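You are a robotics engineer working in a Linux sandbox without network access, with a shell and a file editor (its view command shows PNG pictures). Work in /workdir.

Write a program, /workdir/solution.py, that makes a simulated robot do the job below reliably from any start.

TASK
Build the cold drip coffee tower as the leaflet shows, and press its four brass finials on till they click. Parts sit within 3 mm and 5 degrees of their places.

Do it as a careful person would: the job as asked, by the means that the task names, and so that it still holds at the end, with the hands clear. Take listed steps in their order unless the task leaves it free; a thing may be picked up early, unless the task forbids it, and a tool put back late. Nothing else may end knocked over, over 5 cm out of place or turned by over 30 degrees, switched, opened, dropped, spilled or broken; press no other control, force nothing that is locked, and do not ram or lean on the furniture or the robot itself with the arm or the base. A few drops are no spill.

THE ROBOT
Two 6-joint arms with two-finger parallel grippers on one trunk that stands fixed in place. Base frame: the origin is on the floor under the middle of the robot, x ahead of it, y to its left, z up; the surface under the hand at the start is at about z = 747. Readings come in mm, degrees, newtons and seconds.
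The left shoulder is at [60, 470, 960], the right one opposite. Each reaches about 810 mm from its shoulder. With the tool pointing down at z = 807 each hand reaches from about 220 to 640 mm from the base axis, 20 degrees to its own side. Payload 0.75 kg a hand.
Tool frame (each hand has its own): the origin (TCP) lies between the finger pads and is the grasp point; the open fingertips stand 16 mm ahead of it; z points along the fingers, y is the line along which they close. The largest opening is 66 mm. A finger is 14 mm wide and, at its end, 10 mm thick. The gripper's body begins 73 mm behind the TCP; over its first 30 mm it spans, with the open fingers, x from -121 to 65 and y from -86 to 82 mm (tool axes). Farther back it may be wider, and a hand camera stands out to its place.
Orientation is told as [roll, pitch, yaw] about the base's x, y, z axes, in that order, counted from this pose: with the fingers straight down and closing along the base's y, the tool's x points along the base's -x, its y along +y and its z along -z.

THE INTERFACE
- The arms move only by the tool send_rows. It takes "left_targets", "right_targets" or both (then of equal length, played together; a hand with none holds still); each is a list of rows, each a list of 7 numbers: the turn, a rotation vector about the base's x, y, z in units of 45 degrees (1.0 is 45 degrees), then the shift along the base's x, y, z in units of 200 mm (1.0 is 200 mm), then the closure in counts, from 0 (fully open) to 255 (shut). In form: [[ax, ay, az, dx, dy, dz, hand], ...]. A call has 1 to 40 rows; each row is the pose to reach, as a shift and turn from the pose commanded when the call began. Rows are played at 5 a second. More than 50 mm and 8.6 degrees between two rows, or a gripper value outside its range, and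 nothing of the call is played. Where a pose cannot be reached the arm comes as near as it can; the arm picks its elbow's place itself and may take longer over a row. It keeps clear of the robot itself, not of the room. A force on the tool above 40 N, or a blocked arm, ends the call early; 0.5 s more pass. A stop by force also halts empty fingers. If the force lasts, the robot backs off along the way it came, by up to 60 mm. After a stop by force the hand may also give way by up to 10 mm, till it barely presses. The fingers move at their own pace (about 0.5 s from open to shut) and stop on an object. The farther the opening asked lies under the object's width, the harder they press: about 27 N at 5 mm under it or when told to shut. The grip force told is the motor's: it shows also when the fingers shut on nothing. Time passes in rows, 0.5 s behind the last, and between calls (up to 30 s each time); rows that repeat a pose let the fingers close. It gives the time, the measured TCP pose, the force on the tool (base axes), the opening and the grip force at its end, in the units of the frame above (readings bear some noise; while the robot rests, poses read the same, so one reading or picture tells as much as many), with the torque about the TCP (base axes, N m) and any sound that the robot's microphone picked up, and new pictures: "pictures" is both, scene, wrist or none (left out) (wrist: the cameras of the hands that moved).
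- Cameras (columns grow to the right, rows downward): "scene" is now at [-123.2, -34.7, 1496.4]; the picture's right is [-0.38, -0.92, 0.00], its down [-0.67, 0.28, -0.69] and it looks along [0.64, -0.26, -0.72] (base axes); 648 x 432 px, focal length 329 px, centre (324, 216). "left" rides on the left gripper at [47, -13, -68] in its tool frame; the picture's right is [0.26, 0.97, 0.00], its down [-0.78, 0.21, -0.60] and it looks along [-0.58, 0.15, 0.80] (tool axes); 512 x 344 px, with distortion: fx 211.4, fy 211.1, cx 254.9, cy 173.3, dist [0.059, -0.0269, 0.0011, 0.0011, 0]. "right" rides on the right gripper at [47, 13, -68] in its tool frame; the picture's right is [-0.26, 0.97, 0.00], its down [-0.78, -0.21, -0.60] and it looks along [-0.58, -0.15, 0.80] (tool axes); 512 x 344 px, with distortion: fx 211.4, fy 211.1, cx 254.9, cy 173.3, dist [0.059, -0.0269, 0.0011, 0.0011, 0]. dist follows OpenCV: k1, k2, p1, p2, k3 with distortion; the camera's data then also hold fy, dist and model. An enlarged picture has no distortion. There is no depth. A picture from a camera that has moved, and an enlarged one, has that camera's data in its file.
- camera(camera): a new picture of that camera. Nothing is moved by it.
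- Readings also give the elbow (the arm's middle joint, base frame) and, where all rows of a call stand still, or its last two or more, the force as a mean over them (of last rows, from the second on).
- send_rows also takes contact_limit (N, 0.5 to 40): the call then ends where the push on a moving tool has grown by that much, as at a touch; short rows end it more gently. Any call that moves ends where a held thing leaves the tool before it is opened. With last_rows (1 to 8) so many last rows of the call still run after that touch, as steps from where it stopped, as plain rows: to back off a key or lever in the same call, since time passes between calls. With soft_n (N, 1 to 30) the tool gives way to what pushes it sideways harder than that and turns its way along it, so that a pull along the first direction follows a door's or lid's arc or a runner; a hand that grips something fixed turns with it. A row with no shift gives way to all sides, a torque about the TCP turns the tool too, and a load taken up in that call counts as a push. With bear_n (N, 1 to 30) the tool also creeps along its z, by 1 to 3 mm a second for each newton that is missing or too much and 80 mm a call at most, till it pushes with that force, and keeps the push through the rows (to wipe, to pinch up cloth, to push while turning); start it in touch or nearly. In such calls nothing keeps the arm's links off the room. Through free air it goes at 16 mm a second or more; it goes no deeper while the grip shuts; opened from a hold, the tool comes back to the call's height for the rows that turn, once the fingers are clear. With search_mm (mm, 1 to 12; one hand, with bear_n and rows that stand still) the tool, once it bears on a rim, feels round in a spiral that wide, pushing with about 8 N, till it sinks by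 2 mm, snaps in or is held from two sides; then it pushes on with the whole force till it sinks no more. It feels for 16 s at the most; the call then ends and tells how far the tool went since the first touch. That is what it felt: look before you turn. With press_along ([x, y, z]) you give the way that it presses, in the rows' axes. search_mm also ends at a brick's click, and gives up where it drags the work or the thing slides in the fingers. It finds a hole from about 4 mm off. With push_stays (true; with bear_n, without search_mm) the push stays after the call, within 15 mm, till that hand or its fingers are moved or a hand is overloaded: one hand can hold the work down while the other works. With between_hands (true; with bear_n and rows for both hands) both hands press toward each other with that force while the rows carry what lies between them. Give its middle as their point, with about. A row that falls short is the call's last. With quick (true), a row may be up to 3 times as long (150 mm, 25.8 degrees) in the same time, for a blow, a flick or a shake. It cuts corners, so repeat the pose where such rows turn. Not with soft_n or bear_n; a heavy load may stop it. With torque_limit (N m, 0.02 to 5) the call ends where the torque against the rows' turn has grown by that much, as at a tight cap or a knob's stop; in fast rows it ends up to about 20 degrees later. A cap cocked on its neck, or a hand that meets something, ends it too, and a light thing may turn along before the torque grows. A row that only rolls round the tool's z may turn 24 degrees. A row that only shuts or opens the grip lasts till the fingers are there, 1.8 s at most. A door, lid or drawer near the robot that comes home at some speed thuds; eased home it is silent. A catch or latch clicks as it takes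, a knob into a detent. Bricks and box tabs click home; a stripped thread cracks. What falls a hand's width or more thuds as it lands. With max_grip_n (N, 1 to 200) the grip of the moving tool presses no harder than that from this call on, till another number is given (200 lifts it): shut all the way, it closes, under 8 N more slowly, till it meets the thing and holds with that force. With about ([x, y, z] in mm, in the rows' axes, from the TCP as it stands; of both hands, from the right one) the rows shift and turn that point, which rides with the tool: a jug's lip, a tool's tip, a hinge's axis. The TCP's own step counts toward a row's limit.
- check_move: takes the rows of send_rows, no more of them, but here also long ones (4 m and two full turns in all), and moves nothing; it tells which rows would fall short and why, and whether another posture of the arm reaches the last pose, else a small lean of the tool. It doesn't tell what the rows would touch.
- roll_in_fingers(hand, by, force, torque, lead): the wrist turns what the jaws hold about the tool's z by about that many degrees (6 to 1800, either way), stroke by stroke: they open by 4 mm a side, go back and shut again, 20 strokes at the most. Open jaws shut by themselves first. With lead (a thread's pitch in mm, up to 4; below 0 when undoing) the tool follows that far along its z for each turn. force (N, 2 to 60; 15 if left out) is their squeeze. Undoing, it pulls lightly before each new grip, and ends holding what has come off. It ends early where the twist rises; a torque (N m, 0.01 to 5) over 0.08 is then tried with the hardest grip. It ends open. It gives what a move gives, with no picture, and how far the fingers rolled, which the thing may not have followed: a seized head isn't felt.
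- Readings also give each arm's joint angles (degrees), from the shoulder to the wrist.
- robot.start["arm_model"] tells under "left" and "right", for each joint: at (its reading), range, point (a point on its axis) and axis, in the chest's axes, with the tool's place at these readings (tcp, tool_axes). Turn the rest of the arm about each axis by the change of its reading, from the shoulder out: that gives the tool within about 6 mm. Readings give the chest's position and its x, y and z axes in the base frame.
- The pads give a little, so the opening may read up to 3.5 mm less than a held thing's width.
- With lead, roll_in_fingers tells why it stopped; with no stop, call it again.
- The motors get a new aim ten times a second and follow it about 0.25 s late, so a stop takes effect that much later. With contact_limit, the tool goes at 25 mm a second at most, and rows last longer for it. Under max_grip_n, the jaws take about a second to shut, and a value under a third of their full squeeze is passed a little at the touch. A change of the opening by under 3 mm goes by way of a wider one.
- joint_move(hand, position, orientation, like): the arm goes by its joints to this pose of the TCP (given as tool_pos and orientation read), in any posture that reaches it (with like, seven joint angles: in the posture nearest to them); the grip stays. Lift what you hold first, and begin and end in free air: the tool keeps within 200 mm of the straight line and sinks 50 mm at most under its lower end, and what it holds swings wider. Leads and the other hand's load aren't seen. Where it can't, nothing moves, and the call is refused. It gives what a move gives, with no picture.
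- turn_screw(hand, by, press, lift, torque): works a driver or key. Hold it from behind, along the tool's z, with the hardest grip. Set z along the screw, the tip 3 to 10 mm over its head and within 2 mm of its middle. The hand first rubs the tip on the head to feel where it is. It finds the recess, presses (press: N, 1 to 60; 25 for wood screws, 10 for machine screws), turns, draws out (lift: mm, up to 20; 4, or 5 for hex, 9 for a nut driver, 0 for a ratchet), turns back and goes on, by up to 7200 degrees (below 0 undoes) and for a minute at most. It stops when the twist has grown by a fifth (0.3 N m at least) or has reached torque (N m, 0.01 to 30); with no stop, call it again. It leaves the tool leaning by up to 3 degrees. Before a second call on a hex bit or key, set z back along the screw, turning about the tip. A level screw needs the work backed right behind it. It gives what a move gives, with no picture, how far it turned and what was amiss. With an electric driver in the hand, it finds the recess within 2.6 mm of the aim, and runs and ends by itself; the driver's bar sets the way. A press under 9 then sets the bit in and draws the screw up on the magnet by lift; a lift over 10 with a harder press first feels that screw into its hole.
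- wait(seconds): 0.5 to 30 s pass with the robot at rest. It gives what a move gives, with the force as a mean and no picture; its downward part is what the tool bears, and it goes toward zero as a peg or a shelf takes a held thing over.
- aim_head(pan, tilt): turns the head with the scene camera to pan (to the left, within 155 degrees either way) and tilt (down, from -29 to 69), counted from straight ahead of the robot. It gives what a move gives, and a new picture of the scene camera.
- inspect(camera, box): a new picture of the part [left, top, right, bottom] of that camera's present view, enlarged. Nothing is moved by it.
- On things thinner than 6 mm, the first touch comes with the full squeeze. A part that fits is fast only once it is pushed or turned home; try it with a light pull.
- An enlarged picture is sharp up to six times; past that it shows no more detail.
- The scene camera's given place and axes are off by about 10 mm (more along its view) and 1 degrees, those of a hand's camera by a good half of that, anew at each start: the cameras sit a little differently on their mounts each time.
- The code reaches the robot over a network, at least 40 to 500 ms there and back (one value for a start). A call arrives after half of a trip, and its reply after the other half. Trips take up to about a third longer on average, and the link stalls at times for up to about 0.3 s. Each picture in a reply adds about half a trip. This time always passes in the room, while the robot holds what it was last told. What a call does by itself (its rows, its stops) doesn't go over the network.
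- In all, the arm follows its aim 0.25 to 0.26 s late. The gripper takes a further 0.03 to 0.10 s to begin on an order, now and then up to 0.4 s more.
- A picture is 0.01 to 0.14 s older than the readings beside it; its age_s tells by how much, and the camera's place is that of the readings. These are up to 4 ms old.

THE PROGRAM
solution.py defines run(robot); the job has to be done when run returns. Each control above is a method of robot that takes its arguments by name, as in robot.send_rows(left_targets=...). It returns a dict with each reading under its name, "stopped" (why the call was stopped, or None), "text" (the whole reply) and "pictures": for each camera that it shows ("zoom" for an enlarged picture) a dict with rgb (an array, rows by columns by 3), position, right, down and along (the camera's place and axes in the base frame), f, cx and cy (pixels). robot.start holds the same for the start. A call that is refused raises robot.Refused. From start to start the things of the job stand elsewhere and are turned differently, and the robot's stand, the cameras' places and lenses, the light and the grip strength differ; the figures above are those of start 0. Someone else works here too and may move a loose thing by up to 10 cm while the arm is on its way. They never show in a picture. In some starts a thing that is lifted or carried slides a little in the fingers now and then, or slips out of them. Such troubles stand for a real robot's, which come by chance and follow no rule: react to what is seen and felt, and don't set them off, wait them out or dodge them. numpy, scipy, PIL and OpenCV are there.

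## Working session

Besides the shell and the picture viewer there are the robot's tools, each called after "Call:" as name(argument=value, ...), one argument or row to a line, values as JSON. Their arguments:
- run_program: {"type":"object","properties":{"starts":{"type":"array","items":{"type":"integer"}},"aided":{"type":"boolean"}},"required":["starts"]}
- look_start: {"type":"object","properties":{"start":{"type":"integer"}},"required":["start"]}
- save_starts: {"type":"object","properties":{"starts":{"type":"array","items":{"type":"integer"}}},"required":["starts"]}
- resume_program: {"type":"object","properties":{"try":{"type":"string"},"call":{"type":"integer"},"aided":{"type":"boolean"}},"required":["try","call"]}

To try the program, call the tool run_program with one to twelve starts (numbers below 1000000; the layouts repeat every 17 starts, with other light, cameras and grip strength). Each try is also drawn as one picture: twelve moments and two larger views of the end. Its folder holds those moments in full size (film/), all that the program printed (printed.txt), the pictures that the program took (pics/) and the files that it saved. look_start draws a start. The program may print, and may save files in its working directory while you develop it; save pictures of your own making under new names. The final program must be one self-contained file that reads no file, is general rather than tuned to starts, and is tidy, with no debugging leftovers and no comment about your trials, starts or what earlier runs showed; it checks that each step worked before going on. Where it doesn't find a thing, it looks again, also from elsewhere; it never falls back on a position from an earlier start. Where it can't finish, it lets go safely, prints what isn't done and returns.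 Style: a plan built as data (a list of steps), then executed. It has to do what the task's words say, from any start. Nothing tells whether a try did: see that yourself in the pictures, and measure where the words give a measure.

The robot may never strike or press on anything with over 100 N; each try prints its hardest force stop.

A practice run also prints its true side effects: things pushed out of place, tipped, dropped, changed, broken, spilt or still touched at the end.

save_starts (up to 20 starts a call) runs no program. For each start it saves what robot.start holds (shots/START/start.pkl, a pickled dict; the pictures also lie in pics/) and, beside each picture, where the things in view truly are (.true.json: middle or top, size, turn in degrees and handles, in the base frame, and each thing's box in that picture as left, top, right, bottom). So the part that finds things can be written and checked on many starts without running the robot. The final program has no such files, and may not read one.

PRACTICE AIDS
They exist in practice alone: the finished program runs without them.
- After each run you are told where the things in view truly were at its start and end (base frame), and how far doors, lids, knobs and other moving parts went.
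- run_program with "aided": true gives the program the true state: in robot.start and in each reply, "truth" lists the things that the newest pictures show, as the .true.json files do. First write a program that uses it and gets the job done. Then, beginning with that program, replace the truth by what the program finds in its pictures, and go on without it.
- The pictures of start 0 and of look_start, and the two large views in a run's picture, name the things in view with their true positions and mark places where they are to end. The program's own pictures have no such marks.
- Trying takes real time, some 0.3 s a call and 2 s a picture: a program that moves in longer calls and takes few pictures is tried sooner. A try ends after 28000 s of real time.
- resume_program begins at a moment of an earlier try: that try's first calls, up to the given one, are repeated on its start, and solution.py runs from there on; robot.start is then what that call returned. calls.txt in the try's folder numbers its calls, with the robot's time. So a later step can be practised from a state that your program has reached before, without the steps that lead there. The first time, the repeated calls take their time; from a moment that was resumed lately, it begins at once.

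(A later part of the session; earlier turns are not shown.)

```bash
cd /workdir; cat src/10_maths.py src/20_shapes.py src/30_view.py src/35_arm.py
```

```text
"""Builds the cold drip coffee tower with two soft arms, guided by the head and hand cameras.

Lengths are in mm and angles in degrees. Poses are 4 x 4 matrices.
"""
import contextlib
import copy
import functools
import itertools
from collections import namedtuple

import cv2
import numpy as np
from scipy.spatial import ConvexHull
from scipy.spatial.distance import cdist
from scipy.spatial.transform import Rotation

TABLE = 747.0
HANDS = ("left", "right")
X, Y, Z = np.eye(3)


# ---------------------------------------------------------------- poses

def rotation(vector):
    return cv2.Rodrigues(np.radians(np.asarray(vector, float)))[0]


def turn_of(matrix):
    return np.degrees(Rotation.from_matrix(matrix[:3, :3]).as_rotvec())


def pose(position=(0, 0, 0), turn=(0, 0, 0)):
    """The pose at a position, turned by a rotation vector or a matrix."""
    result = np.eye(4)
    result[:3, :3] = turn if np.ndim(turn) == 2 else rotation(turn)
    result[:3, 3] = position
    return result


def inverse(frame):
    return pose(-frame[:3, 3] @ frame[:3, :3], frame[:3, :3].T)


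def carry(frame, points):
    return np.asarray(points, float) @ frame[:3, :3].T + frame[:3, 3]


def shifted(frame, shift):
    return pose(frame[:3, 3] + shift, frame[:3, :3])


def difference(goal, frame):
    """Shift and rotation vector, in outer axes, that take a frame to a goal."""
    return np.r_[goal[:3, 3] - frame[:3, 3], turn_of(goal[:3, :3] @ frame[:3, :3].T)]


def moved(frame, step):
    return pose(frame[:3, 3] + step[:3], rotation(step[3:]) @ frame[:3, :3])


def length(vectors):
    return np.linalg.norm(vectors, axis=-1)


def unit(vectors):
    return vectors / np.maximum(length(vectors), 1e-9)[..., None]


def bearing(vector):
    return np.degrees(np.arctan2(vector[1], vector[0]))


def lean_of(frame):
    return np.degrees(np.arccos(np.clip(frame[2, 2], -1, 1)))


def grid(*axes):
    return np.stack(np.meshgrid(*axes, indexing="ij"), -1).reshape(-1, len(axes))


# ---------------------------------------------------------------- shapes

# The colour of each material, facing up and facing sideways, counted from the table's colour:
# brightness, red over green and green over blue, all logarithmic.
COLOURS = {
    "unknown": [(0.1, 0.12, -0.03), (0.1, 0.12, -0.03)],
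    "table": [(0.0, 0.0, 0.0), (0.0, 0.0, 0.0)],
    "walnut": [(-0.08, 0.41, 0.07), (-0.75, 0.36, 0.12)],
    "beech": [(0.10, 0.38, 0.23), (-0.26, 0.43, 0.33)],
    "pine": [(0.45, 0.25, 0.13), (0.0, 0.25, 0.14)],
    "brass": [(0.19, 0.34, 0.58), (-0.40, 0.41, 0.65)],
    "glass": [(0.30, 0.06, -0.05), (0.32, 0.05, -0.06)],
    "band": [(-0.45, -0.33, 0.19), (-0.47, -0.33, 0.19)],
    "blue": [(0.10, -0.05, -0.17), (0.15, -0.05, -0.16)],
    "white": [(0.66, 0.16, -0.04), (0.30, 0.15, -0.03)],
    "red": [(-0.15, 0.82, -0.04), (-0.75, 0.90, 0.07)],
    "black": [(-0.75, 0.15, -0.06), (-0.90, 0.15, -0.06)],
}
MATERIALS = list(COLOURS)
PALETTE = np.array(list(COLOURS.values()))


class Turned:
    """A solid of revolution, from its outline as (radius, height) points with the solid on the left."""

    def __init__(self, material, *outline, at=(0, 0)):
        self.material = MATERIALS.index(material)
        self.at = np.array([*at, 0.0])
        self.outline = np.array(outline, float)
        self.r, self.z = self.outline[:-1].T
        self.dr, dz = np.diff(self.outline, axis=0).T
        self.dz = np.where(dz == 0, 0.01, dz)
        self.facing = -self.dr / np.hypot(self.dr, self.dz)
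        self.radius, self.top = self.outline.max(0)
        self.bottom = self.outline[:, 1].min()
        self.corners = self.at + grid((-self.radius, self.radius), (-self.radius, self.radius), (self.bottom, self.top))

    def hit(self, eye, rays):
        """How far each ray goes to the surface, and how much the surface faces up there."""
        eye = eye - self.at
        slope = self.dr / self.dz
        radius = self.r + slope * (eye[2] - self.z)
        growth = slope * rays[:, 2:]
        a = (rays[:, :2] ** 2).sum(1)[:, None] - growth ** 2
        b = (rays[:, :2] @ eye[:2])[:, None] - radius * growth
        square = b * b - a * (eye[:2] @ eye[:2] - radius ** 2)
        root = np.sqrt(np.maximum(square, 0))
        reach = (np.stack([-root, root]) - b) / np.where(a == 0, 1e-9, a)
        share = (eye[2] + reach * rays[:, 2:] - self.z) / self.dz
        reach = np.where((square > 0) & (share >= 0) & (share <= 1) & (reach > 0), reach, np.inf).min(0)
        return reach.min(1), self.facing[reach.argmin(1)]

    def distance(self, points):
        """Roughly how far points are outside the solid, taken as a stack of cylinders."""
        radius, height = length(points[:, :2] - self.at[:2])[:, None], points[:, 2:]
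        gaps = np.maximum(radius - self.r - np.maximum(self.dr, 0), np.maximum(self.z - height, height - self.z - self.dz))
        return np.where(self.dz > 0.1, gaps, np.inf).min(1)

    def edges(self, eye, step):
        """Points and directions along the rims, and along the outline as seen from the eye."""
        eye = eye - self.at
        facing = np.arctan2(eye[1], eye[0])
        for radius, height in self.outline[self.outline[:, 0] > 0]:
            angle = facing + np.linspace(0, 2 * np.pi, int(np.clip(6.3 * radius / step, 8, 48)), endpoint=False)
            out = np.stack([np.cos(angle), np.sin(angle), 0 * angle], 1)
            yield self.at + radius * out + height * Z, np.cross(Z, out)
        for r, z, dr, dz in zip(self.r, self.z, self.dr, self.dz):
            cosine = (r + dr / dz * (eye[2] - z)) / (length(eye[:2]) + 1e-9)
            if abs(cosine) < 1 and dz > 0.4 * step:
                for angle in facing + np.arccos(cosine) * np.array([1, -1]):
                    out = np.array([np.cos(angle), np.sin(angle), 0])
                    yield line(self.at + r * out + z * Z, self.at + (r + dr) * out + (z + dz) * Z, step)


class Hull:
    """A convex solid, from its corners; round holes (x, y, radius) may pass through it along z."""

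    def __init__(self, material, corners, holes=(), lines=()):
        self.material = MATERIALS.index(material)
        self.corners = np.array(corners, float)
        self.planes = np.unique(ConvexHull(self.corners).equations.round(6), axis=0)
        self.holes = holes
        self.lines = np.array(lines, float)

    def hit(self, eye, rays):
        rate = rays @ self.planes[:, :3].T
        reach = -(self.planes[:, :3] @ eye + self.planes[:, 3]) / np.where(rate == 0, 1e-9, rate)
        entries = np.where(rate < 0, reach, -np.inf)
        entry = np.maximum(entries.max(1), 0)
        solid = (entry > 0) & (entry < np.where(rate >= 0, reach, np.inf).min(1))
        for x, y, radius in self.holes:
            solid &= length(eye[:2] + entry[:, None] * rays[:, :2] - (x, y)) > radius
        return np.where(solid, entry, np.inf), self.planes[entries.argmax(1), 2]

    def distance(self, points):
        gaps = (points @ self.planes[:, :3].T + self.planes[:, 3]).max(1)
        for x, y, radius in self.holes:
            gaps = np.maximum(gaps, radius - length(points[:, :2] - (x, y)))
        return gaps

    def edges(self, eye, step):
        return [line(start, end, step) for start, end in self.lines]


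def line(start, end, step):
    count = int(np.clip(length(end - start) / step, 1, 20))
    share = (np.arange(count) + 0.7) / (count + 0.4)
    return start + share[:, None] * (end - start), np.tile(unit(end - start), (count, 1))


def block(material, xs, ys, zs, holes=(), plain=False):
    corners = grid(xs, ys, zs)
    lines = [(a, b) for a, b in itertools.combinations(corners, 2) if (a != b).sum() == 1 and not plain]
    return Hull(material, corners, holes, lines)


def board(material, half, bottom, top, bevel, holes=()):
    """A square board with a bevel round its top."""
    rings = [np.array([(x, y, z) for x, y in ((r, r), (-r, r), (-r, -r), (r, -r))])
             for r, z in ((half, bottom), (half, top - bevel), (half - bevel, top))]
    lines = [pair for ring in rings[:2] for pair in zip(ring, np.roll(ring, 1, 0))] + list(zip(*rings[:2]))
    return Hull(material, np.vstack(rings), holes, lines)


@functools.lru_cache(maxsize=64)
def fingers(opening):
    """Both fingers in the tool's frame; their sharpest edges are drawn."""
    solids = []
    for side in (-1, 1):
        tip_1, tip_2, tip_3, tip_4, low_1, low_2, bend_1, bend_2, *rear = (np.array([
            (8.6, 0.1, 16), (-1.4, 0.1, 16), (8.6, 1.2, 16), (-1.4, 1.2, 16), (-23, 6, -45), (-23, 20, -45),
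            (16.8, 4.1, -25), (16.8, 19.5, -25), (30, 6, -48), (30, 22, -48), (-25, 8, -73), (-25, 22, -73),
            (30, 8, -73), (30, 22, -73)]) + Y * opening / 2) * (1, side, 1)
        solids += [Hull("black", [tip_1, tip_2, tip_3, tip_4, low_1, low_2, bend_1, bend_2],
                        lines=[(tip_1, tip_2), (tip_2, low_1), (tip_3, bend_2), (tip_1, bend_1)]),
                   Hull("black", [low_1, low_2, bend_1, bend_2, *rear])]
    return solids


def housing(hand):
    """The gripper behind its fingers: the rail, the wrist, the camera in use and the bracket opposite."""
    aside = -13 if hand == "left" else 13
    return [block("black", *sides, plain=True) for sides in (
        ((-20, 20), (-86, 86), (-100, -73)), ((-35, 35), (-45, 45), (-215, -100)),
        ((30, 65), (aside - 12, aside + 12), (-95, -73)), ((-121, -20), (-25, 25), (-125, -73)))]


def pin(bottom, top, at=(0, 0)):
    return Turned("brass", (3.6, bottom), (3.6, top - 0.8), (2.9, top), (0, top), at=at)


def pillar(height, top):
    return [Turned("beech", (0, 0), (8.5, 0), (8.5, height - 8), (9.5, height - 8), (9.5, height), (0, height)),
            pin(height, top)]


PINS = [(48, 48), (-48, 48), (-48, -48), (48, -48)]
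BASE_TOP, LONG, SHORT, PLATE = 20.3, 106.0, 66.0, 10.0
SHAPES = {
    "base": [board("walnut", 75, 4, BASE_TOP, 2), block("black", (-73, 73), (-73, 73), (0, 4), plain=True),
             Turned("brass", (35, BASE_TOP), (35, 24.3), (31.3, 24.3), (31.3, BASE_TOP)),
             *[pin(BASE_TOP, 36.2, at) for at in PINS]],
    "plate": [block("walnut", (-63, 63), (-63, 63), (0, PLATE), [(0, 0, 22.7)] + [(*at, 4.8) for at in PINS]),
              Turned("walnut", (22.7, PLATE), (22.7, 0)),
              *[Turned("black", (4.8, PLATE), (4.8, 0), at=at) for at in PINS]],
    "long pillar": pillar(LONG, 132),
    "short pillar": pillar(SHORT, 85),
    "carafe": [Turned("glass", (0, 0), (29, 0), (29, 33)), Turned("band", (29.2, 33), (29.2, 42.3)),
               Turned("glass", (29, 42.3), (29, 48), (22, 56), (22, 65), (0, 65))],
    "chamber": [Turned("glass", (0, 0), (5, 0), (5, 12), (22, 18.8), (22, 44.5)),
                Turned("brass", (22, 44.5), (28, 44.5), (28, 55.9), (22, 55.9)),
                Turned("glass", (22, 55.9), (22, 74))],
    "filter": [Turned("white", (0, 0), (18, 0), (18, 4.7), (2.4, 4.7), (2.4, 33.3), (6.3, 33.3), (6.3, 47), (0, 47))],
    "jar": [Turned("blue", (21.6, 32), (29, 32), (29, 92), (0, 92)),
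            Turned("brass", (0, 0), (2.6, 0), (4.6, 20), (21.6, 20), (21.6, 32))],
    "lid": [Turned("walnut", (0, 0), (25, 0), (25, 7), (29, 7), (29, 13), (11, 13), (11, 26), (5, 26)),
            Turned("black", (5, 26), (3.5, 24), (3.5, 0))],
    "needle": [Turned("brass", (0, 0), (2.5, 0), (2.5, 94.5)),
               Turned("red", (0, 94.5), (8.5, 94.5), (8.5, 107.6), (0, 107.6))],
    "finial": [Turned("brass", (0, 0), (8.7, 0), (8.7, 10), (8.1, 14), (6.5, 17.3), (3.8, 19.9), (0, 20.9))],
    "rack": [block("pine", (-100, 100), (-45, 45), (0, 10))],
    "stand": [block("pine", (-131, 38), (-36, 36), (0, 60), [(-92, 0, 23)]),
              Turned("beech", (23, 60), (23, 0), at=(-92, 0)), block("pine", (38, 80), (-18, 18), (0, 39))],
    "rails": [block("pine", (low, low + 10), (-155, 155), (0, 14), plain=True) for low in (-40, 30)],
    "leaflet": [Hull("white", [(x, y, z) for x in (-212, 212) for y, z in ((0, 0), (135, 265), (150, 0))],
                     lines=[((-212, 0, 0), (212, 0, 0)), ((-212, 0, 0), (-212, 90, 177)), ((212, 0, 0), (212, 90, 177))])],
}

# The parts that are laid out on a holder, each with its place there.
LAID_OUT = {
    "rails": [("plate", (0, -80, 14)), ("plate", (0, 80, 14))],
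    "rack": [(kind, (x, y, 10)) for kind, y in (("long pillar", 26), ("short pillar", -26)) for x in (-75, -25, 25, 75)],
    "stand": [("jar", (0, 0, 26)), ("needle", (62, 0, 5))],
}


# ---------------------------------------------------------------- pictures

Outline = namedtuple("Outline", "points pixels normals contrast")
Placed = namedtuple("Placed", "solids pose")
CONTRAST_WEIGHTS = np.array([0.5, 1.0, 1.0])


def log_colours(rgb):
    logs = np.log(rgb + np.float32(12))
    return np.stack([logs.mean(-1), logs[..., 0] - logs[..., 1], logs[..., 1] - logs[..., 2]], -1)


def sample(image, pixels):
    flat = pixels.reshape(len(pixels), -1, 2).astype(np.float32)
    values = cv2.remap(image, flat, None, cv2.INTER_LINEAR, borderMode=cv2.BORDER_REPLICATE)
    return values.reshape(pixels.shape[:-1] + image.shape[2:])


def cast(scene, eye, rays):
    """Distance, owner and expected colour of what each ray meets first."""
    depth = np.where(rays[:, 2] < 0, (TABLE - eye[2]) / np.minimum(rays[:, 2], -1e-6), 1e6)
    ground = eye + depth[:, None] * rays
    on_table = (abs(ground[:, 0] - 520) < 270) & (abs(ground[:, 1]) < 700)
    material, facing, owner = on_table.astype(int), np.ones(len(rays)), np.full(len(rays), -1)
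    for number, (solids, frame) in enumerate(scene):
        local_eye, local_rays = carry(inverse(frame), eye), rays @ frame[:3, :3]
        for solid in solids:
            middle = solid.corners.mean(0)
            towards = middle - local_eye
            near = towards @ towards - (local_rays @ towards) ** 2 < length(solid.corners - middle).max() ** 2
            if near.any():
                reach, up = solid.hit(local_eye, local_rays[near])
                first = reach < depth[near]
                which = np.flatnonzero(near)[first]
                depth[which] = reach[first]
                facing[which] = up[first] * frame[2, 2] + 0.7 * np.sqrt(abs(1 - up[first] ** 2)) * length(frame[2, :2])
                material[which], owner[which] = solid.material, number
    facing = np.maximum(facing, 0)[:, None]
    return depth, owner, PALETTE[material, 0] * facing + PALETTE[material, 1] * (1 - facing)


class View:
    """A picture with its lens, and the pose (right, down, along) that the robot gave for it."""

    def __init__(self, camera, picture):
        self.camera = camera
        self.given = pose(picture["position"], Rotation.from_matrix(
            np.transpose([picture["right"], picture["down"], picture["along"]])).as_matrix())
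        self.focal = np.array([picture["f"], picture.get("fy", picture["f"])])
        self.centre = np.array([picture["cx"], picture["cy"]]) - 0.5
        self.distortion = picture.get("dist")
        self.rgb = cv2.GaussianBlur(picture["rgb"].astype(np.float32), (0, 0), 0.6)
        self.size = np.array(self.rgb.shape[1::-1])
        self.blurred = {}

    def project(self, frame, points):
        local = carry(inverse(frame), points)
        flat = local[..., :2] / np.maximum(local[..., 2:], 1e-3)
        if self.distortion is not None:
            k1, k2, p1, p2 = self.distortion[:4]
            x, y = flat[..., 0], flat[..., 1]
            square = np.minimum(x * x + y * y, 2.6)
            scale = 1 + k1 * square + k2 * square ** 2 + 2 * (p1 * np.clip(y, -2, 2) + p2 * np.clip(x, -2, 2))
            flat = np.stack([x * scale + p2 * square, y * scale + p1 * square], -1)
        return flat * self.focal + self.centre

    def shows(self, pixels, margin=3):
        return ((pixels > margin) & (pixels < self.size - 1 - margin)).all(-1)

    def colours(self, blur):
        if blur not in self.blurred:
            self.blurred[blur] = cv2.GaussianBlur(log_colours(self.rgb), (0, 0), blur)
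        return self.blurred[blur]

    def outlines(self, frame, scene, numbers, spacing=5.0):
        """For some things of a scene: the edges that should show, with the change of colour across each."""
        eye, parts = frame[:3, 3], []
        for number in numbers:
            solids, place = scene[number]
            step = spacing * length(place[:3, 3] - eye) / self.focal[0]
            for solid in solids:
                for points, directions in solid.edges(carry(inverse(place), eye), step):
                    parts.append((carry(place, points), directions @ place[:3, :3].T, np.full(len(points), number)))
        if not parts:
            return {}
        points, directions, owners = map(np.concatenate, zip(*parts))
        pixels = self.project(frame, points)
        inside = self.shows(pixels) & ((points - eye) @ frame[:3, 2] > 15)
        points, directions, owners, pixels = points[inside], directions[inside], owners[inside], pixels[inside]
        distance, rays = length(points - eye), unit(points - eye)
        across = unit(np.cross(rays, directions)) * 1.2 / self.focal[0]
        normals = unit(self.project(frame, points + 0.01 * directions) - pixels)[:, ::-1] * (1, -1)
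        aside = self.project(frame, eye + 100 * (rays + across)) - pixels
        normals *= np.sign((normals * aside).sum(1))[:, None]
        depth, owner, colour = (values.reshape(2, len(points), *values.shape[1:]) for values in
                                cast(scene, eye, unit(np.vstack([rays - across, rays + across]))))
        pixel = distance / self.focal[0]
        slack = np.where(owner == owners, 1.5 + 3 * pixel + np.sqrt(40 * pixel) * (owner[0] != owner[1]), 1 + 3 * pixel)
        contrast = colour[1] - colour[0]
        good = ((depth > distance - slack).all(0) & (owner == owners).any(0)
                & (length(contrast * CONTRAST_WEIGHTS) > 0.1))
        found = {number: good & (owners == number) for number in numbers}
        return {number: Outline(points[mine], pixels[mine], normals[mine], contrast[mine])
                for number, mine in found.items() if mine.sum() >= 5}

    def agreement(self, outline, pixels, blur):
        """From 0 to 1: how well the picture shows an outline at each of several placings (pixels) of it."""
        colours, aside = self.colours(blur), outline.normals * 1.5 * blur
        change = (sample(colours, pixels + aside) - sample(colours, pixels - aside)) * CONTRAST_WEIGHTS
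        return (likeness(change, outline.contrast * CONTRAST_WEIGHTS) * self.shows(pixels, 0)).mean(-1)

    def edge_offsets(self, outline, reach):
        """How far along its normal each edge of an outline truly lies, and how sure that is."""
        steps = np.arange(-reach - 2, reach + 2.1, 0.5)
        across = outline.pixels[:, None] + outline.normals[:, None] * steps[:, None]
        along = (outline.normals[:, ::-1] * (1, -1))[:, None]
        profile = sum(sample(self.rgb, across + k * along) for k in (-1, 0, 1)) / 3
        slope = length(profile[:, 4:-2] - profile[:, 2:-4])
        colours = log_colours(profile)
        change = (colours[:, 7:-1] - colours[:, 1:-7]) * CONTRAST_WEIGHTS
        peak = (slope[:, 1:-1] >= slope[:, 2:]) & (slope[:, 1:-1] > slope[:, :-2])
        merit = peak * np.maximum(likeness(change, (outline.contrast * CONTRAST_WEIGHTS)[:, None]), 0)
        steps = steps[4:-4]
        rows, best = np.arange(len(merit)), (merit * np.exp(-(steps / reach) ** 2)).argmax(1)
        before, at, after = (slope[rows, best + k] for k in range(3))
        fraction = np.clip((before - after) / np.minimum(before - 2 * at + after, -1e-6), -1, 1)
        return steps[best] + 0.25 * fraction, merit[rows, best]


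def likeness(change, expected):
    """Near 1 where a change of colour points the expected way and is at least half as large."""
    along = (change * expected).sum(-1) / length(expected)
    return np.clip(along / (0.5 * length(expected)), -0.3, 1) * np.abs(along) / (length(change) + 1e-6)


# ---------------------------------------------------------------- the arms' geometry

SHOULDERS = {"left": np.array([60.0, 470, 960]), "right": np.array([60.0, -470, 960])}
JOINT_AXES = np.array([Z, Y, Y, X, Y, X])
LINKS = np.array([(0, 0, 0), (59.55, 0, 300), (200, 0, 0), (100, 0, 0), (70, 0, 0), (129.7, 0, 0)])
JOINT_RANGE = np.array([(-167, 167), (-97, 69.5), (21, 171), (-75, 75), (-97, 118), (-170, 170)])
TOOL_DOWN = np.diag([-1.0, 1, -1])
FLANGE = rotation(-90 * Y) @ TOOL_DOWN
UPPER_ARM, FOREARM, WRIST_TO_TOOL = length(LINKS[1]), 300.0, 199.7
ELBOW_OFFSET = np.degrees(np.arctan2(LINKS[1, 0], LINKS[1, 2]))


def linkage(hand, joints):
    """The tool's pose, and each joint's place and axis."""
    turn, place, places, axes = np.eye(3), SHOULDERS[hand], [], []
    for axis, angle, link in zip(JOINT_AXES, joints - (0, 0, 90, 0, 0, 0), LINKS):
        turn = turn @ rotation(axis * angle)
        places.append(place)
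        axes.append(turn @ axis)
        place = place + turn @ link
    return pose(place, turn @ FLANGE), np.array(places), np.array(axes)


def jacobian(hand, joints):
    """The tool's shift and turn for each degree of each joint."""
    tool, places, axes = linkage(hand, joints)
    return np.hstack([np.radians(np.cross(axes, tool[:3, 3] - places)), axes]).T


def joints_for(hand, tool):
    """The elbow-up joint angles for a pose of the tool, or None if it is out of reach."""
    wrist = carry(tool, -WRIST_TO_TOOL * Z) - SHOULDERS[hand]
    span = length(wrist)
    if not 100 < span < UPPER_ARM + FOREARM:
        return None
    lift = np.degrees(np.arccos((UPPER_ARM ** 2 + span ** 2 - FOREARM ** 2) / (2 * UPPER_ARM * span)))
    bend = np.degrees(np.arccos((UPPER_ARM ** 2 + FOREARM ** 2 - span ** 2) / (2 * UPPER_ARM * FOREARM)))
    waist, elbow = bearing(wrist), 180 - bend + ELBOW_OFFSET
    shoulder = 90 - bearing((length(wrist[:2]), wrist[2])) - lift - ELBOW_OFFSET
    rest = (rotation(waist * Z) @ rotation((shoulder + elbow - 90) * Y)).T @ tool[:3, :3] @ FLANGE.T
    side = 1 if rest[2, 0] < 0 else -1
    return np.array([waist, shoulder, elbow, bearing(side * np.array([-rest[2, 0], rest[1, 0]])),
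                     side * np.degrees(np.arccos(np.clip(rest[0, 0], -1, 1))),
                     bearing(side * np.array([rest[0, 2], rest[0, 1]]))])


def attitude(heading, tilt):
    """The tool leaning out from straight down toward a heading, with its fingers closing level."""
    return rotation(heading * Z) @ rotation(-tilt * Y) @ TOOL_DOWN
```

```bash
cd /workdir; cat src/40_belief.py src/45_find.py src/50_hand.py
```

```text
# ---------------------------------------------------------------- what is believed about the world

class Belief:
    """One joint Gaussian over the small corrections of all cameras, arms and things."""

    def __init__(self):
        self.mean, self.covariance = np.zeros(0), np.zeros((0, 0))

    def add(self, spread):
        own = len(self.mean) + np.arange(len(spread))
        self.mean, self.covariance = np.pad(self.mean, (0, len(own))), np.pad(self.covariance, (0, len(own)))
        self.loosen(own, spread)
        return own

    def loosen(self, own, spread):
        self.covariance[own, own] += np.square(spread)

    def fade(self, own, share, spread):
        """Keeps only a share of what is known about some corrections, whose natural spread is given."""
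        self.mean[own] *= share
        self.covariance[own] *= share
        self.covariance[:, own] *= share
        self.loosen(own, np.sqrt(1 - share ** 2) * np.asarray(spread))

    def freeze(self, own):
        """Takes some corrections as exactly known."""
        self.covariance -= self.covariance[:, own] @ np.linalg.solve(self.covariance[np.ix_(own, own)], self.covariance[own])

    def slopes(self, body, other):
        """How the pose of a body, as seen from another and in its own axes, changes with the corrections."""
        def relative(values):
            return inverse(other.pose(values)) @ body.pose(values)

        back, slopes = inverse(relative(self.mean)), np.zeros((6, len(self.mean)))
        for index in set(body.corrections) | set(other.corrections):
            values = self.mean.copy()
            values[index] += 1e-3
            change = back @ relative(values)
            slopes[:, index] = np.r_[change[:3, 3], np.degrees(change[[2, 0, 1], [1, 2, 0]])] / 1e-3
        return slopes

    def learn(self, slopes, spread, information, pull):
        gain = self.covariance @ slopes.T @ np.linalg.inv(np.eye(6) + information @ spread)
        self.mean = self.mean + gain @ pull
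        self.covariance = self.covariance - gain @ information @ slopes @ self.covariance
        self.covariance = (self.covariance + self.covariance.T) / 2


class Body:
    """Something whose pose, counted from a parent (or the room), is known up to a small correction."""

    def __init__(self, belief, local, spread, parent=None):
        self.belief, self.local, self.parent = belief, local, parent
        self.own = belief.add(spread)

    @property
    def corrections(self):
        return [*self.own, *(self.parent.corrections if self.parent else ())]

    def pose(self, values=None):
        values = self.belief.mean if values is None else values
        local = self.local @ pose(*values[self.own].reshape(2, 3))
        return self.parent.pose(values) @ local if self.parent else local

    def put(self, frame, spread, parent=None):
        """Forgets where it was; it is now at a pose, and rides with a parent."""
        self.belief.fade(self.own, 0, spread)
        self.local, self.parent = inverse(parent.pose()) @ frame if parent else frame, parent

    def loosen(self, frame, spread):
        """It may have shifted along and turned about the axes of a frame."""
        local = inverse(self.pose()) @ frame
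        axes = local[:3, :3].T
        motions = np.block([[axes, 0 * axes], [np.radians(np.cross(local[:3, 3], axes)), axes]]).T * spread
        self.belief.covariance[np.ix_(self.own, self.own)] += motions @ motions.T

    def assume(self, frame, spread):
        """Takes it as known that it is at a pose, relative to its parent."""
        slopes, gap = np.eye(len(self.belief.mean))[self.own], inverse(self.pose()) @ frame
        information = np.diag(np.square(spread) ** -1.0)
        self.belief.learn(slopes, slopes @ self.belief.covariance @ slopes.T, information,
                          information @ np.r_[gap[:3, 3], turn_of(gap)])


class Thing(Body):
    def __init__(self, belief, kind, local, spread, parent=None):
        super().__init__(belief, local, spread, parent)
        self.kind, self.solids = kind, SHAPES[kind]


def displaced(view, frame, place, points, offsets):
    """The pixels of a thing's points for each of some small shifts and turns in its own axes."""
    local = carry(inverse(place), points)
    local = local + offsets[:, None, :3] + np.cross(np.radians(offsets[:, None, 3:]), local)
    return view.project(inverse(place) @ frame, local)


def pixel_slopes(view, frame, place, outline):
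    return np.moveaxis(displaced(view, frame, place, outline.points, np.eye(6) / 100) - outline.pixels, 0, -1) * 100


def rough_match(view, frame, place, outline, spread, random):
    """The most likely offset of a thing, by drawing offsets within their spread from coarse to fine."""
    outline = Outline(*(values[::1 + len(values) // 70] for values in outline))
    slopes, root = pixel_slopes(view, frame, place, outline), np.linalg.cholesky(spread)
    _, gains, axes = np.linalg.svd(slopes.reshape(-1, 6) @ root / np.sqrt(len(slopes)), full_matrices=False)
    if gains[0] < 0.8:
        return np.zeros(6)
    best, width = np.zeros((1, 6)), np.full(6, 1.5)
    for blur in [blur for blur in (8, 4, 2, 1) if blur == 1 or blur < gains[0] / 2]:
        for _ in range(2):
            count = int(np.clip(60 * np.prod(np.maximum(gains * width / blur, 1)), 150, 3000))
            draws = np.vstack([best, best[random.integers(len(best), size=count)]
                               + random.normal(size=(count, 6)) * width * (gains > 0.3 * blur)])
            pixels = displaced(view, frame, place, outline.points, draws @ axes @ root.T)
            merit = view.agreement(outline, pixels, blur) - 0.006 * (draws ** 2).sum(1)
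            best, width = draws[np.argsort(-merit)[:12]], np.minimum(width, 1.3 * blur / gains)
    return root @ axes.T @ best[0]


def match(view, frame, scene, number, spread, random):
    """Fits one thing of a scene to a picture. Gives the quality, information and pull, or None if it is hidden."""
    solids, start = scene[number]
    scene, offset = list(scene), np.zeros(6)
    for reach in (None, 3.5, 2.0):
        place = start @ pose(*offset.reshape(2, 3))
        scene[number] = Placed(solids, place)
        outline = view.outlines(frame, scene, [number]).get(number)
        if outline is None or len(outline.points) < 8:
            return None
        if reach is None:
            offset = rough_match(view, frame, place, outline, spread, random)
            continue
        slopes = np.einsum("nk,nki->ni", outline.normals, pixel_slopes(view, frame, place, outline))
        gaps, sureness = view.edge_offsets(outline, reach)
        noise = np.hypot(0.35, 0.12 * view.focal[0] / length(outline.points - frame[:3, 3]))
        gaps, misfit = gaps + slopes @ offset, gaps
        for tolerance in (reach, 0.5 * reach, 0.3 * reach):
            weights = sureness / (1 + (misfit / np.maximum(tolerance, noise)) ** 2) ** 2
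            weights = weights / noise ** 2 * min(1.0, 40 / len(weights))
            information, pull = slopes.T @ (slopes * weights[:, None]), slopes.T @ (weights * gaps)
            offset = spread @ np.linalg.solve(np.eye(6) + information @ spread, pull)
            misfit = gaps - slopes @ offset
    return (sureness * np.exp(-0.5 * (misfit / (0.4 + noise)) ** 2)).mean(), information, pull


# ---------------------------------------------------------------- finding things

TABLE_HUE = np.array([-0.14, 0.10])
Find = namedtuple("Find", "merit pose")


def set_at(place, group):
    return [Placed(solids, place @ local) for solids, local in group]


def corners_of(group):
    return np.vstack([carry(frame, solid.corners) for solids, frame in group for solid in solids])


def scan(view, frame, scene, group, place, offsets, blur):
    """How well a picture shows a group of things at each offset from a place."""
    numbers = range(len(scene), len(scene) + len(group))
    outlines = view.outlines(frame, scene + set_at(place, group), numbers, 3 + 2 * blur)
    if not outlines:
        return np.zeros(len(offsets))
    outline = Outline(*(np.concatenate(values) for values in zip(*outlines.values())))
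    outline = Outline(*(values[::1 + int(len(values) * blur / 250)] for values in outline))
    local = (offsets.reshape(-1, 3) @ place[:3, :3]).reshape(-1, 6)
    return view.agreement(outline, displaced(view, frame, place, outline.points, local), blur)


def hue_fit(view, frame, scene, group, place, random):
    """How well the colours inside a group's outline suit it, and the share of it that shows."""
    corners, group = corners_of(group), set_at(place, group)
    points = carry(place, random.uniform(corners.min(0), corners.max(0), (300, 3)))
    rays, pixels = unit(points - frame[:3, 3]), view.project(frame, points)
    _, owner, colour = cast(scene + group, frame[:3, 3], rays)
    shown = (owner >= len(scene)) & view.shows(pixels)
    if not shown.any():
        return 0.0, 0.0
    misfit = length(sample(view.colours(1), pixels[shown])[:, 1:] - TABLE_HUE - colour[shown, 1:])
    allowed = 0.06 + 0.25 * length(colour[shown, 1:])
    return np.exp(-0.5 * (misfit / allowed) ** 2).mean(), shown.sum() / (cast(group, frame[:3, 3], rays)[1] >= 0).sum()


def search(view, frame, scene, group, area, yaws, random, count=8):
    """The best places on the table for a group, within an area (x from, x to, y from, y to) and among some yaws."""
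    distance = length(frame[:3, 3] - (np.mean(area[:2]), np.mean(area[2:]), TABLE))
    size = length(corners_of(group[:1])[:, :2]).max()
    blur = int(np.clip(2 ** np.round(np.log2(size * view.focal[0] / distance / 15)), 2, 8))
    step, cell, gap = 1.5 * blur * distance / view.focal[0], distance / 7, min(size, 40)
    offsets = grid(*[np.arange(-cell / 2, cell / 2, step)] * 2, *[[0]] * 4)
    finds = []
    for x, y in grid(*(np.arange(low + cell / 2, high + cell / 2, cell) for low, high in (area[:2], area[2:]))):
        for yaw in yaws:
            place = pose((x, y, TABLE), yaw * Z)
            merits = scan(view, frame, [], group, place, offsets, blur)
            for _ in range(5):
                best = merits.argmax()
                finds.append(Find(merits[best], shifted(place, offsets[best, :3])))
                merits[length(offsets - offsets[best]) < gap] = -1
    results = []
    for _, place in distinct(finds, gap)[:count]:
        for level in (blur, blur / 2, blur / 4, 1):
            span = np.linspace(-1, 1, 7) * step * level / blur
            near = grid(span, span, [0], [0], [0], 1.5 * np.degrees(span / size) if len(yaws) > 1 else [0])
            merits = scan(view, frame, scene, group, place, near, max(level, 1))
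            place = moved(place, near[merits.argmax()])
        fit, shown = hue_fit(view, frame, scene, group, place, random)
        results.append(Find(merits.max() * np.sqrt(fit * min(1, 1.5 * shown)), place))
    return distinct(results, gap)


def distinct(finds, gap):
    kept = []
    for find in sorted(finds, key=lambda find: -find.merit)[:200]:
        if all(length(find.pose[:3, 3] - other.pose[:3, 3]) > gap or find.pose[0, :2] @ other.pose[0, :2] < 0
               for other in kept):
            kept.append(find)
    return kept


def stitched(overview, tiles, boxes):
    """One picture from four enlarged quarters, each brought to the brightness of the overview."""
    parts = [tile["rgb"] * np.float32(overview["rgb"][top:bottom, left:right].mean() / tile["rgb"].mean())
             for tile, (left, top, right, bottom) in zip(tiles, boxes)]
    return {**tiles[0], "rgb": np.vstack([np.hstack(parts[:2]), np.hstack(parts[2:])])}


# ---------------------------------------------------------------- moving a hand

ARM_SPREAD = [1.0, 0.4, 0.4, 2.8, 2.0, 3.0, 5.0, 4.0, 2.0]
WOBBLE = [0.35, 0.35, 0.35, 0.08, 0.08, 0.08]
STIFFNESS = np.radians([55.0, 110, 210, 10, 37, 10])
SAG = np.array([0, -1.2, -0.55, 0, -0.1, 0])
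FRICTION = np.array([0.11, 1.0, 0.36, 0.12, 0.17, 0.12])
FINE_STRIDE, FULL_OPENING, PAD_X = 8.0, 66.0, 3.5


class Setback(Exception):
    """A step did not go as planned."""


class Hand:
    """An arm as the belief sees it (joint offsets, a shifted shoulder, a local wobble), and how to steer it."""

    def __init__(self, name, world):
        self.name, self.world, self.belief = name, world, world.belief
        self.own = self.belief.add(ARM_SPREAD + WOBBLE)
        self.corrections = list(self.own)
        self.joints = None
        self.read(world.robot.start)
        self.command = linkage(name, self.joints)[0]
        self.closure, self.held, self.grip, self.housing = 0, None, None, housing(name)
        self.sag, self.friction, self.ways = SAG, FRICTION, np.zeros(6)

    def read(self, reply):
        joints = np.array(reply[self.name + "_joint angles"])[[0, 1, 3, 4, 5, 6]]
        joints = joints * ((-1, 1, 1, -1, 1, -1) if self.name == "left" else 1)
        turn = Rotation.from_euler("xyz", reply[self.name + "_orientation"], degrees=True).as_matrix() @ TOOL_DOWN
        gap = difference(pose(reply[self.name + "_tool_pos"], turn), linkage(self.name, joints)[0])
        slopes = jacobian(self.name, joints)
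        joints = joints + np.linalg.solve(slopes.T @ slopes + 0.3 * np.eye(6), slopes.T @ gap)
        if self.joints is not None:
            self.belief.fade(self.own[9:], np.exp(-length(joints - self.joints) / 25), WOBBLE)
        self.joints, self.opening = joints, reply[self.name + "_grip_width"]
        self.force = np.array(reply[self.name + "_contact_force"])

    @property
    def solids(self):
        return fingers(self.opening) + self.housing

    def pose(self, values=None, joints=None):
        values = (self.belief.mean if values is None else values)[self.own]
        tool = linkage(self.name, (self.joints if joints is None else joints) + values[:6])[0]
        return shifted(tool, values[6:9]) @ pose(values[9:12], values[12:])

    def joints_at(self, tool):
        """What the joints read when the tool truly has a pose; None if it can't have it."""
        values = self.belief.mean[self.own]
        joints = joints_for(self.name, shifted(tool @ inverse(pose(values[9:12], values[12:])), -values[6:9]))
        return None if joints is None else joints - values[:6]

    def load(self, joints):
        """The share of their usual sag and friction that the joints have in a posture."""
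        reach = length((linkage(self.name, joints)[1][4] - SHOULDERS[self.name])[:2])
        return np.array([1, 0.1 + reach / 470, 1, 1, 1, 1])

    def aim(self, joints, ways=0):
        """The joint command that ends at some joints, for joints going backward (-1), nowhere (0) or forward (1)."""
        return joints + (self.sag + self.friction * ways) * self.load(joints)

    def send(self, commands, stride=FINE_STRIDE, **options):
        """Plays joint commands in rows no longer than a stride; long rows scatter, so the last ones are held."""
        poses = [self.command]
        for command in commands:
            last, step = poses[-1], difference(linkage(self.name, command)[0], poses[-1])
            count = int(max(length(step[:3]) / stride, length(step[3:]) / 8)) + 1
            poses += [moved(last, step * (row + 1) / count) for row in range(count)]
        poses += poses[-1:] * 3
        for first in range(1, len(poses), 40):
            steps = [difference(goal, self.command) for goal in poses[first:first + 40]]
            reply = self.play(steps, **options)
            self.command = moved(self.command, steps[-1])
            if reply["stopped"]:
                self.command = linkage(self.name, self.aim(self.joints))[0]
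                raise Setback(f"the {self.name} arm was stopped: {reply['stopped']}")
        return reply

    def play(self, steps, **options):
        rows = [[*(step[3:] / 45).tolist(), *(step[:3] / 200).tolist(), self.closure] for step in steps]
        return self.world.call("send_rows", **{self.name + "_targets": rows}, **options)

    def follow(self, path, stride=FINE_STRIDE, free=True):
        """Goes through postures; in free air it learns the joints' sag and friction from where it ends."""
        leverage, anchor, commands = length(jacobian(self.name, path[-1]).T), self.joints, []
        self.ways = 0.5 * np.sign(self.ways)
        for joints in path:
            moving = abs(joints - anchor) * leverage > 0.25
            self.ways, anchor = np.where(moving, np.sign(joints - anchor), self.ways), np.where(moving, joints, anchor)
            commands.append(self.aim(joints, self.ways))
        self.send(commands, stride)
        if free:
            if length((self.pose(joints=path[-1]) - self.pose())[:2, 3]) > 20:
                self.relax()
                raise Setback(f"something is in the way of the {self.name} arm")
            miss = np.clip(path[-1] - self.joints, -0.6, 0.6) / self.load(path[-1]) * (abs(self.ways) == 1)
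            self.sag = np.clip(self.sag + 0.25 * miss, SAG - 1.2, SAG + 1.2)
            self.friction = np.clip(self.friction + 0.07 * miss * self.ways, 0.6 * FRICTION, 1.6 * FRICTION)

    def reach(self, tool):
        joints = self.joints_at(tool)
        if joints is None:
            raise Setback(f"the {self.name} arm can't reach that far")
        return joints

    def glide(self, goal, speed=35, free=True):
        """Takes the tool straight to a pose, at a speed in mm a second."""
        start = self.pose()
        step = difference(goal, start)
        count = int(max(length(step[:3]), 4 * length(step[3:])) / speed * 5) + 1
        path = [self.reach(moved(start, step * (row + 1) / count)) for row in range(count)]
        self.follow(path, max(FINE_STRIDE, speed / 4), free)

    def slopes_at(self, point):
        """The shift of a point that rides with the tool, and the tool's turn, for each degree of each joint."""
        slopes = jacobian(self.name, self.joints)
        slopes[:3] += np.cross(np.radians(slopes[3:].T), point - self.pose()[:3, 3]).T
        return slopes

    def settle(self, goal, point=(0, 0, 0), across=0.5, upward=2.0, tries=5, free=True):
        """Nudges the tool till a point that rides with it is where it would be with the tool at a goal.

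        The wrist makes up for small reversals of the shoulder and elbow, which their friction would spoil.
        """
        for _ in range(tries):
            miss = carry(goal, point) - carry(self.pose(), point)
            if length(miss[:2]) < across and abs(miss[2]) < upward and length(difference(goal, self.pose())[3:]) < 1.2:
                return
            step, still = self.reach(goal) - self.joints, np.zeros(6, bool)
            slopes = self.slopes_at(carry(self.pose(), point)) / np.array([0.2, 0.2, upward, 0.8, 0.8, 0.8])[:, None]
            wanted = slopes @ step
            for _ in range(2):
                still |= (step * self.ways < 0) & (abs(step) < (0, 0.5, 0.6, 0, 0, 0))
                trial = np.linalg.lstsq(slopes * ~still, wanted, rcond=None)[0]
                step = trial if length(slopes @ trial - wanted) < 1 else step
            count = int(length(miss) / 5) + 1
            self.follow(list(self.joints + np.linspace(0, step, count + 1)[1:]), free=free)

    def press(self, force, point):
        """Bears straight down at a point that is in touch with something firm, by bending each joint as that needs."""
        drops = -self.slopes_at(point)[2]
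        command = self.aim(self.joints, np.sign(drops) * (abs(drops) > 0.5)) + np.degrees(drops) * force / 1000 / STIFFNESS
        self.send([command])

    def relax(self):
        """Lets the arm stay where it is, pushing on nothing."""
        self.ways = 0.4 * np.sign(self.ways)
        self.send([self.aim(self.joints, self.ways)])

    def open_to(self, opening):
        self.closure = int(np.clip(round(255 * (1 - opening / FULL_OPENING)), 0, 255))
        return self.play([np.zeros(6)] * 3)

    def close_on(self, width):
        """Closes slowly till the fingers meet a part of about that width, then squeezes."""
        openings = [*np.arange(self.opening - 4, width - 6, -4), 0, 0, 0]
        rows = [[0] * 6 + [int(255 * (1 - opening / FULL_OPENING))] for opening in openings]
        self.closure = 255
        self.world.call("send_rows", **{self.name + "_targets": rows})

    def take(self, part, grip):
        """From now on a part rides with the tool."""
        self.held, self.grip = part, grip
        part.put(part.pose(), [1.0, 1.0, 0.7, 1.0, 1.0, 1.0], self)

    def doubt_hold(self, share=1.0):
        """What is held may have slid and swung between the pads."""
        self.held.loosen(self.pose() @ pose((PAD_X, 0, 9)), share * np.array([2.0, 0.4, 2.0, 0.8, 2.5, 0.8]))

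    def jump(self, joints):
        """Goes by the joints through free air, which also makes the commanded pose known exactly."""
        command = linkage(self.name, self.aim(joints))[0]
        like = np.insert(joints * ((-1, 1, 1, -1, 1, -1) if self.name == "left" else 1), 2, 0)
        self.world.call("joint_move", hand=self.name, position=command[:3, 3].tolist(), like=like.tolist(),
                        orientation=Rotation.from_matrix(command[:3, :3] @ TOOL_DOWN).as_euler("xyz", True).tolist())
        self.command = command
```

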